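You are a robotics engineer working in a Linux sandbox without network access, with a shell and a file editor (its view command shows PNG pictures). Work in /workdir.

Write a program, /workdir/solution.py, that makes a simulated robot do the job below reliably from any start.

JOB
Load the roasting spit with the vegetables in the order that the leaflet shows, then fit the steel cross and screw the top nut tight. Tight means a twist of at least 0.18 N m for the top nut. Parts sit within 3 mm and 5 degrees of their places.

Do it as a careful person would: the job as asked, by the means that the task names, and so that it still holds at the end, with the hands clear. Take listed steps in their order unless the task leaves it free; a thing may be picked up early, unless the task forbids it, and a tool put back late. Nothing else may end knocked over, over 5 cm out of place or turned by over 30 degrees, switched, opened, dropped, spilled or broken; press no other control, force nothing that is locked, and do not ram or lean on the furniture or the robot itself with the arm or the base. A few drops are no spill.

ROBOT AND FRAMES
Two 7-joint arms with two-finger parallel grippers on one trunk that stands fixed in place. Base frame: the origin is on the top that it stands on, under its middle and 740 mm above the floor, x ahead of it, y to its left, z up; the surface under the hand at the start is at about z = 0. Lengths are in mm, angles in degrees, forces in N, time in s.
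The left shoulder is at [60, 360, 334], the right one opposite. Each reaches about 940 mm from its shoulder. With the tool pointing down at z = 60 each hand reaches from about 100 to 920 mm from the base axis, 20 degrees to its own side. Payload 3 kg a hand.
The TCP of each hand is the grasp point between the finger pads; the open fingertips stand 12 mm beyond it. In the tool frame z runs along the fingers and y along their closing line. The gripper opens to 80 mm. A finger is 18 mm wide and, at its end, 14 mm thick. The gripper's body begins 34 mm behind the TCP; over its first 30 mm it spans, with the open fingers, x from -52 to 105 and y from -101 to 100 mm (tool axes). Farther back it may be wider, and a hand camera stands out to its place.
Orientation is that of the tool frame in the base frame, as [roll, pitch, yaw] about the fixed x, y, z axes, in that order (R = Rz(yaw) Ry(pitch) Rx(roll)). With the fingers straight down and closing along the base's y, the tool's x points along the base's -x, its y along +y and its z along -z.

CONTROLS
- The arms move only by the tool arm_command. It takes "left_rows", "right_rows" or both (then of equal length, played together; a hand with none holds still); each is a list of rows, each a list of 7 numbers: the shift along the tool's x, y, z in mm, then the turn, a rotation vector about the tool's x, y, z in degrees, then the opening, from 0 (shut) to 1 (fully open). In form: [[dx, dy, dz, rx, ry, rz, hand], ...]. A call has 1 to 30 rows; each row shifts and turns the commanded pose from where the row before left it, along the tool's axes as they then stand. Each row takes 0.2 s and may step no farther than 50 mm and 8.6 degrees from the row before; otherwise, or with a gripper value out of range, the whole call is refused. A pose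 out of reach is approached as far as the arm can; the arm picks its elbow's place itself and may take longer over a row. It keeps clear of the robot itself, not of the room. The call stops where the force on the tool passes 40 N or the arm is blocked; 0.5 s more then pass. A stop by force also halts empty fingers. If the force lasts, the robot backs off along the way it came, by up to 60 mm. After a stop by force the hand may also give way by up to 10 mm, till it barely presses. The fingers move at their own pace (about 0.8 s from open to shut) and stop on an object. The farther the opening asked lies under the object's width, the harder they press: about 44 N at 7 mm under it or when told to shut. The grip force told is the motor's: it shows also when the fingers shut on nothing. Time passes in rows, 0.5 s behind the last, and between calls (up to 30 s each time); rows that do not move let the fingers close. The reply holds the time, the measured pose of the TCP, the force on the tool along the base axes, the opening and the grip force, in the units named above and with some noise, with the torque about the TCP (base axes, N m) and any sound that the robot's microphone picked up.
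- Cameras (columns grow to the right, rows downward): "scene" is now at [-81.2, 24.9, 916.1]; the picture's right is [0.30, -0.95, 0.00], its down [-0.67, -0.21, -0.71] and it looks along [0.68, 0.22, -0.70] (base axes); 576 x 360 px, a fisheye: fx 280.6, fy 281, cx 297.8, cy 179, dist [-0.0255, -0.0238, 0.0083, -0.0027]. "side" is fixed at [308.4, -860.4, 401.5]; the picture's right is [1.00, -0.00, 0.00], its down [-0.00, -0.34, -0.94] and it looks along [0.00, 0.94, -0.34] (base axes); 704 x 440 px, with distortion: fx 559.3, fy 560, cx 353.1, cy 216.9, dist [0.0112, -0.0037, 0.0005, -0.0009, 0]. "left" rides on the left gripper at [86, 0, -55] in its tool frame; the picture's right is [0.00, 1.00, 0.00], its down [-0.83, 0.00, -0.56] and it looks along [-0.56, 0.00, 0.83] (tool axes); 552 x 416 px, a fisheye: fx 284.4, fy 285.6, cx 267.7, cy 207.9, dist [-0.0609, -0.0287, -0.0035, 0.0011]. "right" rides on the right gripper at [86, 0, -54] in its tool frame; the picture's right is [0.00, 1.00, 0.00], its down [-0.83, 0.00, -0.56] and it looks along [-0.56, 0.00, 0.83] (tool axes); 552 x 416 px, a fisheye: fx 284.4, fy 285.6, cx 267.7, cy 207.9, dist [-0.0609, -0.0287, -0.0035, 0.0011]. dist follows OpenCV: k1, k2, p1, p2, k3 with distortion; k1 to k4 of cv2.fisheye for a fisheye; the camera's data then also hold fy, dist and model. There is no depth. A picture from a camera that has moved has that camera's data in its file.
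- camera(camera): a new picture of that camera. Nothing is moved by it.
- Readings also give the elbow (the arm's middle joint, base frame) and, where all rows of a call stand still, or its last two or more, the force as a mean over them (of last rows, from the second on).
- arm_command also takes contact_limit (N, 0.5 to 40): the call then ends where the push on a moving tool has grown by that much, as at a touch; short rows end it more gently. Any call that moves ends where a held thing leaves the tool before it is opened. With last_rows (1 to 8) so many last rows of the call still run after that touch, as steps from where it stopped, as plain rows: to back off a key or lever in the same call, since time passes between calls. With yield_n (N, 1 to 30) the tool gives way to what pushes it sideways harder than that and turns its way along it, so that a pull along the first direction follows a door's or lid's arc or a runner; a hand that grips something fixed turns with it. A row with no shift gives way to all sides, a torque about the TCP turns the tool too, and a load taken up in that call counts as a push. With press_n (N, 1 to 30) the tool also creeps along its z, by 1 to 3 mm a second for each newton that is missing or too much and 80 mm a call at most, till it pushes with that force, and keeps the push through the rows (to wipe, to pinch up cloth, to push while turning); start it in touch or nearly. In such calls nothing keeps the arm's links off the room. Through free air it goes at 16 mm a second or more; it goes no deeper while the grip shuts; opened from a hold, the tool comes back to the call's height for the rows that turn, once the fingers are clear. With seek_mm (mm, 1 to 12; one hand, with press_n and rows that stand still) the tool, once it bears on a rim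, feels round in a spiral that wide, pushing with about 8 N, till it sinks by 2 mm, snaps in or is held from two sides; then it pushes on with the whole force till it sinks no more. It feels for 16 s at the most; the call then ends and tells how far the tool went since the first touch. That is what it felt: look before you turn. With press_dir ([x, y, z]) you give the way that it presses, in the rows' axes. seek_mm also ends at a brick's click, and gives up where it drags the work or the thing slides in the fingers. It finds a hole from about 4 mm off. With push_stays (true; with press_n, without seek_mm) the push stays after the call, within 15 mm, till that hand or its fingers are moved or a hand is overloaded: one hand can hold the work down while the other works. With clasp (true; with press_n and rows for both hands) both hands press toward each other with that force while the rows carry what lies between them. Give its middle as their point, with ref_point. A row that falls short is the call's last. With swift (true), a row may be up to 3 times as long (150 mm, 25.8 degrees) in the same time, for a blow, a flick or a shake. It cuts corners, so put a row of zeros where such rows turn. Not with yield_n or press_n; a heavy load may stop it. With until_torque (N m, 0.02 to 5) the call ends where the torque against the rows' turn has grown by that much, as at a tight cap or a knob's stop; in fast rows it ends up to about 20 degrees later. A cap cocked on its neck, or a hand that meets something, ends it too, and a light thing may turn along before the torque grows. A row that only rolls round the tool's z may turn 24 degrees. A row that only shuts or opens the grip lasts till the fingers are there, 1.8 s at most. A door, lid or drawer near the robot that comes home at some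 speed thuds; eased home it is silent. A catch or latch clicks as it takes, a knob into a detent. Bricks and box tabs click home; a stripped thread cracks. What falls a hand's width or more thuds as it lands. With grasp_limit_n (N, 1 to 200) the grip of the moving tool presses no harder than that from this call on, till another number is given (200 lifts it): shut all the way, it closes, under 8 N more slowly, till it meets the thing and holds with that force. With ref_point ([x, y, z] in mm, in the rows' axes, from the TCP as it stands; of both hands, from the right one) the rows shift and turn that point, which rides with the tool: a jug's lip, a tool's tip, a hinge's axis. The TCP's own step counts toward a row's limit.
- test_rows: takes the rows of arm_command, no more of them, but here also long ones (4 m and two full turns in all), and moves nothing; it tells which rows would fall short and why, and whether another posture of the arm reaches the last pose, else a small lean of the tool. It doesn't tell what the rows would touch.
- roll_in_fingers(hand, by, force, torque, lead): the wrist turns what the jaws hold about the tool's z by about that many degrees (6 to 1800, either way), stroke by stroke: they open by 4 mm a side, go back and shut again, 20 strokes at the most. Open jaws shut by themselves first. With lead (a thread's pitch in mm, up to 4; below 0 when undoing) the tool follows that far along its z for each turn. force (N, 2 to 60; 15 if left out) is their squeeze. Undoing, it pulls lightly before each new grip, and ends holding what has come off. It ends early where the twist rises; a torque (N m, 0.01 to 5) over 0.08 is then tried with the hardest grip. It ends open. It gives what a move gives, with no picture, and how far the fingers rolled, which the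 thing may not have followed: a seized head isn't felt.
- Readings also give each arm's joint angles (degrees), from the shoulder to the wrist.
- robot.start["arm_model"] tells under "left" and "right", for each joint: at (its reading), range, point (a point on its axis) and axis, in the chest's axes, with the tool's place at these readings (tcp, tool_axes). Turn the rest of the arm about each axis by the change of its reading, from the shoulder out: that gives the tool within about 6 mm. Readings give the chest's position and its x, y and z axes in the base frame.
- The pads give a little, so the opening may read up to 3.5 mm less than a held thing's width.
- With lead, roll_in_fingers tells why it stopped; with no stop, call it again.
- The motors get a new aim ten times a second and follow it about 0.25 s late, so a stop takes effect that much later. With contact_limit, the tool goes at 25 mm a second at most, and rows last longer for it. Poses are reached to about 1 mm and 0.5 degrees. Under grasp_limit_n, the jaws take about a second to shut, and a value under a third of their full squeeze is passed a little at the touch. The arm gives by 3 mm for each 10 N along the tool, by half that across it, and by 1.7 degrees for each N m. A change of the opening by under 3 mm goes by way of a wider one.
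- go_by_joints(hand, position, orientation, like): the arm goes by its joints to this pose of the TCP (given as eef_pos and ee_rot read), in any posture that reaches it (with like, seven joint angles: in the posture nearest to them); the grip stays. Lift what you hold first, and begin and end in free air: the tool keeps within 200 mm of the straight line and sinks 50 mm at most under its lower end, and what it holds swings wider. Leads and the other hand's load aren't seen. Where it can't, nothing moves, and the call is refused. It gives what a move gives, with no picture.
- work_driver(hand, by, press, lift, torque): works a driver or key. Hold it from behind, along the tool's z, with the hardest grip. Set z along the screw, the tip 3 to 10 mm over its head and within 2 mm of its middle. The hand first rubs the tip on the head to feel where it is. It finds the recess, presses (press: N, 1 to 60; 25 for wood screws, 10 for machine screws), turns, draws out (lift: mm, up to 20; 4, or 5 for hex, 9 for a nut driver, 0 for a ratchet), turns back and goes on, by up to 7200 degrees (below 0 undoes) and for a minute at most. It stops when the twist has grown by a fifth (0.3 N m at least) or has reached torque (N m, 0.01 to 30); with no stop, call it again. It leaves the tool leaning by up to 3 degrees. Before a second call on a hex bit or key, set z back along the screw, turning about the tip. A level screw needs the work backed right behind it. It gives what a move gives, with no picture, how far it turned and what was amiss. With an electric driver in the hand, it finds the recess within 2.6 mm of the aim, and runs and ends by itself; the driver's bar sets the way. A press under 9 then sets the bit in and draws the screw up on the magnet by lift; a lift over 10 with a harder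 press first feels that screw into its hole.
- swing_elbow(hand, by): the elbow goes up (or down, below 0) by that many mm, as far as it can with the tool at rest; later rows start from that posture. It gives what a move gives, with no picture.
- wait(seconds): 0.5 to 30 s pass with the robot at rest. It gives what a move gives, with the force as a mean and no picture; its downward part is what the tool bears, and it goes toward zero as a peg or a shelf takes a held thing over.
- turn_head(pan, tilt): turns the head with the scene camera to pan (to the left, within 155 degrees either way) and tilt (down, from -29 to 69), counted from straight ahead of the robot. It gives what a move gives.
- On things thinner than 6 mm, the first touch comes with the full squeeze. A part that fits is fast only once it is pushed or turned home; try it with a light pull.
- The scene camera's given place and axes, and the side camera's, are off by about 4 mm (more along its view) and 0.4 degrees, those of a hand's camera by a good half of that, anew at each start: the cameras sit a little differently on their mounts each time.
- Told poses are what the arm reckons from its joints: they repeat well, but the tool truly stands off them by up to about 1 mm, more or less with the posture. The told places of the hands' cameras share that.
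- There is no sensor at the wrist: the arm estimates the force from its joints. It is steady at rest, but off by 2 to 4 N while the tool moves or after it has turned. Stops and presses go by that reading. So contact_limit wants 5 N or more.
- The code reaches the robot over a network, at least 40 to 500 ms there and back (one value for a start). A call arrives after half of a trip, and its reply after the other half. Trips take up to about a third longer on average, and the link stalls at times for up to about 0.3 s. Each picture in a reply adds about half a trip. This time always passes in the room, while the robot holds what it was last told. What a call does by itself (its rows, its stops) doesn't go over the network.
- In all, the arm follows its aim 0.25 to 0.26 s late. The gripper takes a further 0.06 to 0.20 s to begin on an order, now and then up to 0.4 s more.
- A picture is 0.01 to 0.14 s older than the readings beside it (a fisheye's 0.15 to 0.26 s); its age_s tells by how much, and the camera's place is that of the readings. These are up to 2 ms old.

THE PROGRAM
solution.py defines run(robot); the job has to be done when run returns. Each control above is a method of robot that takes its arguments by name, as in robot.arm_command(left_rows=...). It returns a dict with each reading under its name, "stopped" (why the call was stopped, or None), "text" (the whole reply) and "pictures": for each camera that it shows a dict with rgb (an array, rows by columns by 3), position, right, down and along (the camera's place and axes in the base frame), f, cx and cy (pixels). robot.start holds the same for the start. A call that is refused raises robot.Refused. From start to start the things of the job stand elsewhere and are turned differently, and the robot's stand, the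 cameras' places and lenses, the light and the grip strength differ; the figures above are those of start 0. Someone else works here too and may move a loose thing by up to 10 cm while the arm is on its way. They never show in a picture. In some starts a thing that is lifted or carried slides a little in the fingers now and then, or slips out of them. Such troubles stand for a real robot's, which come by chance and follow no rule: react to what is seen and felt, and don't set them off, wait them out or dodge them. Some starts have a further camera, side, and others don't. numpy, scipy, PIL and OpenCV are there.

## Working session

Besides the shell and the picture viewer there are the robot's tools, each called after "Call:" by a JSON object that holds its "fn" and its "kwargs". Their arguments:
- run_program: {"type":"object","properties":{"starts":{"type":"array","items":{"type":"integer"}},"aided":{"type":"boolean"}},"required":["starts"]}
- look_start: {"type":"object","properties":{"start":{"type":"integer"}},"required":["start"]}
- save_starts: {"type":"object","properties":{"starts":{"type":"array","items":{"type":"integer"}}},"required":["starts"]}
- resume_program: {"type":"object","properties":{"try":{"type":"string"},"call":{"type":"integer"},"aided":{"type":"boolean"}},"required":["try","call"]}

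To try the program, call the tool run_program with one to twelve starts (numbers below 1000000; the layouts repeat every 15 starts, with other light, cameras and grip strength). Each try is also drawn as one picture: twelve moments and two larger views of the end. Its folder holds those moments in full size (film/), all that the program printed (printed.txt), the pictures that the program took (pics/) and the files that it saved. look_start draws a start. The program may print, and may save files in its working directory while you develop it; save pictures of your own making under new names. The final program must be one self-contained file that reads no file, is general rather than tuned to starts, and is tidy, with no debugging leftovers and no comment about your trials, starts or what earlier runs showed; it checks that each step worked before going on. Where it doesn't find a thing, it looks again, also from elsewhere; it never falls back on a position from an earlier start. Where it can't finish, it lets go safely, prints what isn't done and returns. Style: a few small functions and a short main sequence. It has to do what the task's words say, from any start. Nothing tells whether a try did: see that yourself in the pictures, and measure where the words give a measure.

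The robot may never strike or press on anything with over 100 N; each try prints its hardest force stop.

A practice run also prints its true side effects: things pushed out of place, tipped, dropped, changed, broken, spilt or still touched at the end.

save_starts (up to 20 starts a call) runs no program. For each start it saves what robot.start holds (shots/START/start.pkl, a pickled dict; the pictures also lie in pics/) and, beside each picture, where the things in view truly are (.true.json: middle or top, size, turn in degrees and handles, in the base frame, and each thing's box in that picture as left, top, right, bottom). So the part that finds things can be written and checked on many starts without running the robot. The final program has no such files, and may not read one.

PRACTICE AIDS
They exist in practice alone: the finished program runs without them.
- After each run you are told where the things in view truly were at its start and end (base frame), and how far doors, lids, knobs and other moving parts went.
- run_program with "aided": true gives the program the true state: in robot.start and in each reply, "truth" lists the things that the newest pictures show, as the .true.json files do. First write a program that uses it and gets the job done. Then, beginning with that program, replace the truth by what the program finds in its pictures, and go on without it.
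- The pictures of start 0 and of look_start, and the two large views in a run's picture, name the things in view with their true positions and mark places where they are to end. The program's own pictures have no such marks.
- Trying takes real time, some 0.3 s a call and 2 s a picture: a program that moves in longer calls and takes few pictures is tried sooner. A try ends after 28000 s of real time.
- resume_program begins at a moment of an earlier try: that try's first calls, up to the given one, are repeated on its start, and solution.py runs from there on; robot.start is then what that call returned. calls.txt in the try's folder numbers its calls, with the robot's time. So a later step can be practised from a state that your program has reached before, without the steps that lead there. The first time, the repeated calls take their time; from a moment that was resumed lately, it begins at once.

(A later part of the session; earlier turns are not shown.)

Call:
{"fn": "run_program", "kwargs": {"starts": [0,1,3,4,5,6,7,8,9,11], "aided": true}}

```text
start 0: the program ran to its end; ended at 690 s after 381 calls; force stops 2, the hardest at 40 N; side effects: none; picture: runs/032_start0/film.png
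truly, at the start (base frame, mm): spit pan middle [282.0, -10.0, 88.0], turned -91.0 degrees; post sleeve middle [427.0, -395.0, 101.0], turned -88.0 degrees; skewer middle [423.0, -229.0, 81.0], turned -88.0 degrees; new potato middle [190.0, 220.0, 27.0], turned -108.0 degrees; carrot chunk middle [259.0, 194.0, 22.0], turned -108.0 degrees; red onion middle [329.0, 168.0, 25.0], turned -108.0 degrees; skewer middle [424.0, -269.0, 81.0], turned -88.0 degrees; red onion middle [347.0, 242.0, 25.0], turned -28.0 degrees; carrot chunk middle [278.0, 268.0, 22.0], turned -28.0 degrees; new potato middle [208.0, 294.0, 27.0], turned -28.0 degrees; skewer middle [425.0, -309.0, 81.0], turned -88.0 degrees; new potato middle [238.0, 365.0, 27.0], turned 52.0 degrees; carrot chunk middle [307.0, 338.0, 22.0], turned 52.0 degrees; red onion middle [376.0, 312.0, 25.0], turned 52.0 degrees; skewer middle [427.0, -349.0, 81.0], turned -88.0 degrees; red onion middle [395.0, 386.0, 25.0], turned 132.0 degrees
truly, at the end (base frame, mm): spit pan middle [282.0, -10.0, 88.0], turned -91.0 degrees; post sleeve middle [281.0, -10.0, 79.0], turned -76.0 degrees; skewer middle [325.0, 29.0, 87.0], turned -76.0 degrees; new potato middle [190.0, 220.0, 27.0], turned -108.0 degrees; carrot chunk middle [259.0, 194.0, 22.0], turned -108.0 degrees; red onion middle [329.0, 168.0, 25.0], turned -108.0 degrees; skewer middle [242.0, 31.0, 87.0], turned -2.0 degrees; red onion middle [347.0, 242.0, 25.0], turned -28.0 degrees; carrot chunk middle [278.0, 268.0, 22.0], turned -28.0 degrees; new potato middle [208.0, 294.0, 27.0], turned -28.0 degrees; skewer middle [242.0, -51.0, 87.0], turned -47.0 degrees; new potato middle [238.0, 365.0, 27.0], turned 52.0 degrees; carrot chunk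 middle [307.0, 338.0, 22.0], turned 52.0 degrees; red onion middle [376.0, 312.0, 25.0], turned 52.0 degrees; skewer middle [324.0, -52.0, 87.0], turned -109.0 degrees; red onion middle [395.0, 386.0, 25.0], turned 132.0 degrees
Done: the spit is loaded and its nut is tight.

start 1: the program ran to its end; ended at 640 s after 354 calls; force stops 1, the hardest at 40 N; side effects: none; picture: runs/032_start1/film.png
truly, at the start (base frame, mm): spit pan middle [271.0, -25.0, 88.0], turned -99.0 degrees; post sleeve middle [389.0, -399.0, 101.0], turned -97.0 degrees; skewer middle [410.0, -235.0, 81.0], turned -97.0 degrees; new potato middle [177.0, 232.0, 27.0], turned -114.0 degrees; carrot chunk middle [244.0, 200.0, 22.0], turned -114.0 degrees; red onion middle [311.0, 168.0, 25.0], turned -114.0 degrees; skewer middle [405.0, -275.0, 81.0], turned -97.0 degrees; red onion middle [335.0, 240.0, 25.0], turned -34.0 degrees; carrot chunk middle [269.0, 272.0, 22.0], turned -34.0 degrees; new potato middle [202.0, 304.0, 27.0], turned -34.0 degrees; skewer middle [401.0, -314.0, 81.0], turned -97.0 degrees; new potato middle [238.0, 372.0, 27.0], turned 46.0 degrees; carrot chunk middle [305.0, 339.0, 22.0], turned 46.0 degrees; red onion middle [371.0, 307.0, 25.0], turned 46.0 degrees; skewer middle [396.0, -354.0, 81.0], turned -97.0 degrees; red onion middle [396.0, 379.0, 25.0], turned 126.0 degrees
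truly, at the end (base frame, mm): spit pan middle [271.0, -25.0, 88.0], turned -99.0 degrees; post sleeve middle [271.0, -25.0, 79.0], turned -55.0 degrees; skewer middle [320.0, 9.0, 87.0], turned -84.0 degrees; new potato middle [177.0, 232.0, 27.0], turned -114.0 degrees; carrot chunk middle [244.0, 200.0, 22.0], turned -114.0 degrees; red onion middle [311.0, 168.0, 25.0], turned -114.0 degrees; skewer middle [237.0, 23.0, 87.0], turned -10.0 degrees; red onion middle [335.0, 240.0, 25.0], turned -34.0 degrees; carrot chunk middle [269.0, 272.0, 22.0], turned -34.0 degrees; new potato middle [202.0, 304.0, 27.0], turned -34.0 degrees; skewer middle [224.0, -59.0, 87.0], turned -114.0 degrees; new potato middle [238.0, 372.0, 27.0], turned 46.0 degrees; carrot chunk middle [305.0, 339.0, 22.0], turned 46.0 degrees; red onion middle [371.0, 307.0, 25.0], turned 46.0 degrees; skewer middle [305.0, -72.0, 87.0], turned -96.0 degrees; red onion middle [396.0, 379.0, 25.0], turned 126.0 degrees
Done: the spit is loaded and its nut is tight.

start 3: the program ran to its end; ended at 629 s after 331 calls; force stops 1, the hardest at 40 N; side effects: none; picture: runs/032_start3/film.png
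truly, at the start (base frame, mm): spit pan middle [287.0, -13.0, 88.0], turned -81.0 degrees; post sleeve middle [413.0, -355.0, 101.0], turned -81.0 degrees; skewer middle [390.0, -191.0, 81.0], turned -81.0 degrees; new potato middle [242.0, 223.0, 27.0], turned -102.0 degrees; carrot chunk middle [314.0, 205.0, 22.0], turned -102.0 degrees; red onion middle [386.0, 188.0, 25.0], turned -102.0 degrees; skewer middle [396.0, -231.0, 81.0], turned -81.0 degrees; red onion middle [395.0, 263.0, 25.0], turned -22.0 degrees; carrot chunk middle [323.0, 281.0, 22.0], turned -22.0 degrees; new potato middle [251.0, 299.0, 27.0], turned -22.0 degrees; skewer middle [402.0, -270.0, 81.0], turned -81.0 degrees; new potato middle [273.0, 372.0, 27.0], turned 58.0 degrees; carrot chunk middle [345.0, 354.0, 22.0], turned 58.0 degrees; red onion middle [416.0, 336.0, 25.0], turned 58.0 degrees; skewer middle [408.0, -310.0, 81.0], turned -81.0 degrees; red onion middle [426.0, 412.0, 25.0], turned 138.0 degrees
truly, at the end (base frame, mm): spit pan middle [287.0, -13.0, 88.0], turned -81.0 degrees; post sleeve middle [287.0, -13.0, 79.0], turned -66.0 degrees; skewer middle [321.0, 34.0, 87.0], turned -81.0 degrees; new potato middle [242.0, 223.0, 27.0], turned -102.0 degrees; carrot chunk middle [314.0, 205.0, 22.0], turned -102.0 degrees; red onion middle [386.0, 188.0, 25.0], turned -102.0 degrees; skewer middle [242.0, 21.0, 87.0], turned -52.0 degrees; red onion middle [395.0, 263.0, 25.0], turned -22.0 degrees; carrot chunk middle [323.0, 281.0, 22.0], turned -22.0 degrees; new potato middle [251.0, 299.0, 27.0], turned -22.0 degrees; skewer middle [255.0, -60.0, 87.0], turned -52.0 degrees; new potato middle [273.0, 372.0, 27.0], turned 58.0 degrees; carrot chunk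 middle [345.0, 354.0, 22.0], turned 58.0 degrees; red onion middle [416.0, 336.0, 25.0], turned 58.0 degrees; skewer middle [334.0, -48.0, 87.0], turned 65.0 degrees; red onion middle [426.0, 412.0, 25.0], turned 138.0 degrees
Done: the spit is loaded and its nut is tight.

start 4: the program ran to its end; ended at 571 s after 320 calls; force stops 1, the hardest at 40 N; side effects: none; picture: runs/032_start4/film.png
truly, at the start (base frame, mm): spit pan middle [261.0, -20.0, 88.0], turned -83.0 degrees; post sleeve middle [425.0, -258.0, 101.0], turned -91.0 degrees; skewer middle [428.0, -93.0, 81.0], turned -91.0 degrees; new potato middle [259.0, 167.0, 27.0], turned -85.0 degrees; carrot chunk middle [333.0, 170.0, 22.0], turned -85.0 degrees; red onion middle [407.0, 174.0, 25.0], turned -85.0 degrees; skewer middle [428.0, -133.0, 81.0], turned -91.0 degrees; red onion middle [395.0, 249.0, 25.0], turned -5.0 degrees; carrot chunk middle [321.0, 246.0, 22.0], turned -5.0 degrees; new potato middle [247.0, 243.0, 27.0], turned -5.0 degrees; skewer middle [427.0, -173.0, 81.0], turned -91.0 degrees; new potato middle [247.0, 319.0, 27.0], turned 75.0 degrees; carrot chunk middle [321.0, 322.0, 22.0], turned 75.0 degrees; red onion middle [395.0, 325.0, 25.0], turned 75.0 degrees; skewer middle [427.0, -213.0, 81.0], turned -91.0 degrees; red onion middle [383.0, 400.0, 25.0], turned 155.0 degrees
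truly, at the end (base frame, mm): spit pan middle [261.0, -20.0, 88.0], turned -83.0 degrees; post sleeve middle [261.0, -20.0, 79.0], turned -52.0 degrees; skewer middle [297.0, 25.0, 87.0], turned -68.0 degrees; new potato middle [259.0, 167.0, 27.0], turned -85.0 degrees; carrot chunk middle [333.0, 170.0, 22.0], turned -85.0 degrees; red onion middle [407.0, 174.0, 25.0], turned -85.0 degrees; skewer middle [215.0, 15.0, 87.0], turned 7.0 degrees; red onion middle [395.0, 249.0, 25.0], turned -5.0 degrees; carrot chunk middle [321.0, 246.0, 22.0], turned -5.0 degrees; new potato middle [247.0, 243.0, 27.0], turned -5.0 degrees; skewer middle [226.0, -67.0, 87.0], turned -39.0 degrees; new potato middle [247.0, 319.0, 27.0], turned 75.0 degrees; carrot chunk middle [321.0, 322.0, 22.0], turned 75.0 degrees; red onion middle [395.0, 325.0, 25.0], turned 75.0 degrees; skewer middle [305.0, -57.0, 87.0], turned -94.0 degrees; red onion middle [383.0, 400.0, 25.0], turned 155.0 degrees
Done: the spit is loaded and its nut is tight.

start 5: the program ran to its end; ended at 1017 s after 457 calls; force stops 0; side effects: none; picture: runs/032_start5/film.png
truly, at the start (base frame, mm): spit pan middle [349.0, -20.0, 88.0], turned -100.0 degrees; post sleeve middle [439.0, -380.0, 101.0], turned -87.0 degrees; skewer middle [432.0, -215.0, 81.0], turned -87.0 degrees; new potato middle [293.0, 169.0, 27.0], turned -90.0 degrees; carrot chunk middle [367.0, 167.0, 22.0], turned -90.0 degrees; red onion middle [441.0, 164.0, 25.0], turned -90.0 degrees; skewer middle [434.0, -255.0, 81.0], turned -87.0 degrees; red onion middle [434.0, 240.0, 25.0], turned -10.0 degrees; carrot chunk middle [360.0, 243.0, 22.0], turned -10.0 degrees; new potato middle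 [286.0, 245.0, 27.0], turned -10.0 degrees; skewer middle [436.0, -295.0, 81.0], turned -87.0 degrees; new potato middle [291.0, 321.0, 27.0], turned 70.0 degrees; carrot chunk middle [365.0, 319.0, 22.0], turned 70.0 degrees; red onion middle [439.0, 316.0, 25.0], turned 70.0 degrees; skewer middle [438.0, -334.0, 81.0], turned -87.0 degrees; red onion middle [433.0, 392.0, 25.0], turned 150.0 degrees
truly, at the end (base frame, mm): spit pan middle [349.0, -20.0, 88.0], turned -100.0 degrees; post sleeve middle [349.0, -20.0, 79.0], turned -173.0 degrees; skewer middle [405.0, 74.0, 3.0], turned -111.0 degrees; new potato middle [293.0, 169.0, 27.0], turned -90.0 degrees; carrot chunk middle [367.0, 167.0, 22.0], turned -90.0 degrees; red onion middle [441.0, 164.0, 25.0], turned -90.0 degrees; skewer middle [433.0, -255.0, 81.0], turned -87.0 degrees; red onion middle [434.0, 240.0, 25.0], turned -10.0 degrees; carrot chunk middle [360.0, 243.0, 22.0], turned -10.0 degrees; new potato middle [286.0, 245.0, 27.0], turned -10.0 degrees; skewer middle [436.0, -295.0, 81.0], turned -87.0 degrees; new potato middle [291.0, 321.0, 27.0], turned 70.0 degrees; carrot chunk middle [365.0, 319.0, 22.0], turned 70.0 degrees; red onion middle [439.0, 316.0, 25.0], turned 70.0 degrees; skewer middle [438.0, -335.0, 81.0], turned -87.0 degrees; red onion middle [433.0, 392.0, 25.0], turned 150.0 degrees
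FAILED no skewer is to be found within reach
Stopped: no skewer is to be found within reach. Not fitted: skewer, skewer, skewer, skewer

start 6: the program ran to its end; ended at 527 s after 310 calls; force stops 1, the hardest at 40 N; side effects: none; picture: runs/032_start6/film.png
truly, at the start (base frame, mm): spit pan middle [322.0, -35.0, 88.0], turned -87.0 degrees; post sleeve middle [392.0, -352.0, 101.0], turned -104.0 degrees; skewer middle [433.0, -192.0, 81.0], turned -104.0 degrees; new potato middle [181.0, 216.0, 27.0], turned -115.0 degrees; carrot chunk middle [247.0, 182.0, 22.0], turned -115.0 degrees; red onion middle [313.0, 147.0, 25.0], turned -115.0 degrees; skewer middle [423.0, -231.0, 81.0], turned -104.0 degrees; red onion middle [340.0, 218.0, 25.0], turned -35.0 degrees; carrot chunk middle [274.0, 253.0, 22.0], turned -35.0 degrees; new potato middle [209.0, 287.0, 27.0], turned -35.0 degrees; skewer middle [414.0, -270.0, 81.0], turned -104.0 degrees; new potato middle [247.0, 353.0, 27.0], turned 45.0 degrees; carrot chunk middle [312.0, 319.0, 22.0], turned 45.0 degrees; red onion middle [378.0, 284.0, 25.0], turned 45.0 degrees; skewer middle [404.0, -309.0, 81.0], turned -104.0 degrees; red onion middle [405.0, 356.0, 25.0], turned 125.0 degrees
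truly, at the end (base frame, mm): spit pan middle [322.0, -35.0, 88.0], turned -87.0 degrees; post sleeve middle [322.0, -34.0, 79.0], turned -72.0 degrees; skewer middle [361.0, 10.0, 87.0], turned -102.0 degrees; new potato middle [181.0, 216.0, 27.0], turned -115.0 degrees; carrot chunk middle [247.0, 182.0, 22.0], turned -115.0 degrees; red onion middle [313.0, 147.0, 25.0], turned -115.0 degrees; skewer middle [279.0, 4.0, 87.0], turned 2.0 degrees; red onion middle [340.0, 218.0, 25.0], turned -35.0 degrees; carrot chunk middle [274.0, 253.0, 22.0], turned -35.0 degrees; new potato middle [209.0, 287.0, 27.0], turned -35.0 degrees; skewer middle [285.0, -78.0, 87.0], turned -43.0 degrees; new potato middle [247.0, 353.0, 27.0], turned 45.0 degrees; carrot chunk middle [312.0, 319.0, 22.0], turned 45.0 degrees; red onion middle [378.0, 284.0, 25.0], turned 45.0 degrees; skewer middle [366.0, -72.0, 87.0], turned 18.0 degrees; red onion middle [405.0, 356.0, 25.0], turned 125.0 degrees
Done: the spit is loaded and its nut is tight.

start 7: the program ran to its end; ended at 1050 s after 468 calls; force stops 0; side effects: none; picture: runs/032_start7/film.png
truly, at the start (base frame, mm): spit pan middle [318.0, 265.0, 88.0], turned -92.0 degrees; post sleeve middle [431.0, -64.0, 101.0], turned -88.0 degrees; skewer middle [426.0, 102.0, 81.0], turned -88.0 degrees; new potato middle [229.0, 459.0, 27.0], turned -72.0 degrees; carrot chunk middle [300.0, 478.0, 22.0], turned -72.0 degrees; red onion middle [371.0, 498.0, 25.0], turned -72.0 degrees; skewer middle [428.0, 62.0, 81.0], turned -88.0 degrees; red onion middle [343.0, 568.0, 25.0], turned 8.0 degrees; carrot chunk middle [271.0, 549.0, 22.0], turned 8.0 degrees; new potato middle [200.0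, 529.0, 27.0], turned 8.0 degrees; skewer middle [429.0, 22.0, 81.0], turned -88.0 degrees; new potato middle [183.0, 603.0, 27.0], turned 88.0 degrees; carrot chunk middle [254.0, 623.0, 22.0], turned 88.0 degrees; red onion middle [326.0, 642.0, 25.0], turned 88.0 degrees; skewer middle [431.0, -18.0, 81.0], turned -88.0 degrees; red onion middle [297.0, 713.0, 25.0], turned 168.0 degrees
truly, at the end (base frame, mm): spit pan middle [318.0, 265.0, 88.0], turned -92.0 degrees; post sleeve middle [318.0, 265.0, 79.0], turned -48.0 degrees; skewer middle [359.0, 222.0, 87.0], turned -58.0 degrees; new potato middle [229.0, 459.0, 27.0], turned -72.0 degrees; carrot chunk middle [300.0, 478.0, 22.0], turned -72.0 degrees; red onion middle [371.0, 498.0, 25.0], turned -72.0 degrees; skewer middle [275.0, 226.0, 87.0], turned -48.0 degrees; red onion middle [343.0, 568.0, 25.0], turned 8.0 degrees; carrot chunk middle [271.0, 549.0, 22.0], turned 8.0 degrees; new potato middle [200.0, 529.0, 27.0], turned 8.0 degrees; skewer middle [279.0, 308.0, 87.0], turned -3.0 degrees; new potato middle [183.0, 603.0, 27.0], turned 88.0 degrees; carrot chunk middle [254.0, 623.0, 22.0], turned 88.0 degrees; red onion middle [326.0, 642.0, 25.0], turned 88.0 degrees; skewer middle [362.0, 305.0, 87.0], turned 12.0 degrees; red onion middle [297.0, 713.0, 25.0], turned 168.0 degrees
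Done: the spit is loaded and its nut is tight.

start 8: the program ran to its end; ended at 598 s after 331 calls; force stops 0; side effects: none; picture: runs/032_start8/film.png
truly, at the start (base frame, mm): spit pan middle [278.0, 269.0, 88.0], turned -83.0 degrees; post sleeve middle [389.0, -53.0, 101.0], turned -106.0 degrees; skewer middle [437.0, 106.0, 81.0], turned -106.0 degrees; new potato middle [185.0, 478.0, 27.0], turned -89.0 degrees; carrot chunk middle [259.0, 476.0, 22.0], turned -89.0 degrees; red onion middle [333.0, 474.0, 25.0], turned -89.0 degrees; skewer middle [426.0, 67.0, 81.0], turned -106.0 degrees; red onion middle [326.0, 550.0, 25.0], turned -9.0 degrees; carrot chunk middle [252.0, 552.0, 22.0], turned -9.0 degrees; new potato middle [177.0, 554.0, 27.0], turned -9.0 degrees; skewer middle [415.0, 29.0, 81.0], turned -106.0 degrees; new potato middle [182.0, 630.0, 27.0], turned 71.0 degrees; carrot chunk middle [256.0, 628.0, 22.0], turned 71.0 degrees; red onion middle [330.0, 626.0, 25.0], turned 71.0 degrees; skewer middle [404.0, -9.0, 81.0], turned -106.0 degrees; red onion middle [323.0, 702.0, 25.0], turned 151.0 degrees
truly, at the end (base frame, mm): spit pan middle [352.0, 315.0, 88.0], turned -79.0 degrees; post sleeve middle [351.0, 315.0, 79.0], turned -94.0 degrees; skewer middle [385.0, 363.0, 87.0], turned -5.0 degrees; new potato middle [185.0, 478.0, 27.0], turned -89.0 degrees; carrot chunk middle [259.0, 476.0, 22.0], turned -89.0 degrees; red onion middle [333.0, 474.0, 25.0], turned -89.0 degrees; skewer middle [381.0, 52.0, 3.0], turned 163.0 degrees; red onion middle [326.0, 550.0, 25.0], turned -9.0 degrees; carrot chunk middle [252.0, 552.0, 22.0], turned -9.0 degrees; new potato middle [177.0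, 554.0, 27.0], turned -9.0 degrees; skewer middle [319.0, 267.0, 87.0], turned -154.0 degrees; new potato middle [182.0, 630.0, 27.0], turned 71.0 degrees; carrot chunk middle [256.0, 628.0, 22.0], turned 71.0 degrees; red onion middle [330.0, 626.0, 25.0], turned 71.0 degrees; skewer middle [304.0, 349.0, 87.0], turned -49.0 degrees; red onion middle [323.0, 702.0, 25.0], turned 151.0 degrees
FAILED no skewer is to be found within reach
Stopped: no skewer is to be found within reach. Not fitted: skewer

start 9: the program ran to its end; ended at 828 s after 389 calls; force stops 1, the hardest at 40 N; side effects: none; picture: runs/032_start9/film.png
truly, at the start (base frame, mm): spit pan middle [270.0, 177.0, 88.0], turned -81.0 degrees; post sleeve middle [395.0, -168.0, 101.0], turned -94.0 degrees; skewer middle [407.0, -3.0, 81.0], turned -94.0 degrees; new potato middle [205.0, 362.0, 27.0], turned -86.0 degrees; carrot chunk middle [279.0, 365.0, 22.0], turned -86.0 degrees; red onion middle [353.0, 368.0, 25.0], turned -86.0 degrees; skewer middle [405.0, -43.0, 81.0], turned -94.0 degrees; red onion middle [341.0, 443.0, 25.0], turned -6.0 degrees; carrot chunk middle [267.0, 440.0, 22.0], turned -6.0 degrees; new potato middle [193.0, 438.0, 27.0], turned -6.0 degrees; skewer middle [402.0, -83.0, 81.0], turned -94.0 degrees; new potato middle [193.0, 514.0, 27.0], turned 74.0 degrees; carrot chunk middle [267.0, 517.0, 22.0], turned 74.0 degrees; red onion middle [341.0, 519.0, 25.0], turned 74.0 degrees; skewer middle [399.0, -123.0, 81.0], turned -94.0 degrees; red onion middle [329.0, 595.0, 25.0], turned 154.0 degrees
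truly, at the end (base frame, mm): spit pan middle [270.0, 177.0, 88.0], turned -81.0 degrees; post sleeve middle [269.0, 177.0, 79.0], turned 88.0 degrees; skewer middle [407.0, -3.0, 81.0], turned -94.0 degrees; new potato middle [205.0, 362.0, 27.0], turned -86.0 degrees; carrot chunk middle [279.0, 365.0, 22.0], turned -86.0 degrees; red onion middle [353.0, 368.0, 25.0], turned -86.0 degrees; skewer middle [405.0, -43.0, 81.0], turned -94.0 degrees; red onion middle [341.0, 443.0, 25.0], turned -6.0 degrees; carrot chunk middle [267.0, 440.0, 22.0], turned -6.0 degrees; new potato middle [193.0, 438.0, 27.0], turned -6.0 degrees; skewer middle [303.0, 223.0, 87.0], turned 143.0 degrees; new potato middle [193.0, 514.0, 27.0], turned 74.0 degrees; carrot chunk middle [267.0, 517.0, 22.0], turned 74.0 degrees; red onion middle [341.0, 519.0, 25.0], turned 74.0 degrees; skewer middle [399.0, -123.0, 81.0], turned -94.0 degrees; red onion middle [329.0, 595.0, 25.0], turned 154.0 degrees
Done: the spit is loaded and its nut is tight.

start 11: the program ran to its end; ended at 635 s after 340 calls; force stops 2, the hardest at 40 N; side effects: none; picture: runs/032_start11/film.png
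truly, at the start (base frame, mm): spit pan middle [320.0, -4.0, 88.0], turned -88.0 degrees; post sleeve middle [430.0, -340.0, 101.0], turned -87.0 degrees; skewer middle [422.0, -175.0, 81.0], turned -87.0 degrees; new potato middle [263.0, 180.0, 27.0], turned -79.0 degrees; carrot chunk middle [336.0, 191.0, 22.0], turned -79.0 degrees; red onion middle [410.0, 202.0, 25.0], turned -79.0 degrees; skewer middle [425.0, -215.0, 81.0], turned -87.0 degrees; red onion middle [390.0, 275.0, 25.0], turned 1.0 degrees; carrot chunk middle [317.0, 265.0, 22.0], turned 1.0 degrees; new potato middle [243.0, 254.0, 27.0], turned 1.0 degrees; skewer middle [427.0, -255.0, 81.0], turned -87.0 degrees; new potato middle [235.0, 330.0, 27.0], turned 81.0 degrees; carrot chunk middle [308.0, 341.0, 22.0], turned 81.0 degrees; red onion middle [382.0, 351.0, 25.0], turned 81.0 degrees; skewer middle [429.0, -295.0, 81.0], turned -87.0 degrees; red onion middle [362.0, 425.0, 25.0], turned 161.0 degrees
truly, at the end (base frame, mm): spit pan middle [320.0, -4.0, 88.0], turned -88.0 degrees; post sleeve middle [319.0, -4.0, 79.0], turned -58.0 degrees; skewer middle [359.0, 38.0, 87.0], turned -73.0 degrees; new potato middle [263.0, 180.0, 27.0], turned -79.0 degrees; carrot chunk middle [336.0, 191.0, 22.0], turned -79.0 degrees; red onion middle [410.0, 202.0, 25.0], turned -79.0 degrees; skewer middle [278.0, 36.0, 87.0], turned 2.0 degrees; red onion middle [390.0, 275.0, 25.0], turned 1.0 degrees; carrot chunk middle [317.0, 265.0, 22.0], turned 1.0 degrees; new potato middle [243.0, 254.0, 27.0], turned 1.0 degrees; skewer middle [282.0, -48.0, 87.0], turned -43.0 degrees; new potato middle [235.0, 330.0, 27.0], turned 81.0 degrees; carrot chunk middle [308.0, 341.0,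 22.0], turned 81.0 degrees; red onion middle [382.0, 351.0, 25.0], turned 81.0 degrees; skewer middle [363.0, -42.0, 87.0], turned -167.0 degrees; red onion middle [362.0, 425.0, 25.0], turned 161.0 degrees
Done: the spit is loaded and its nut is tight.
```

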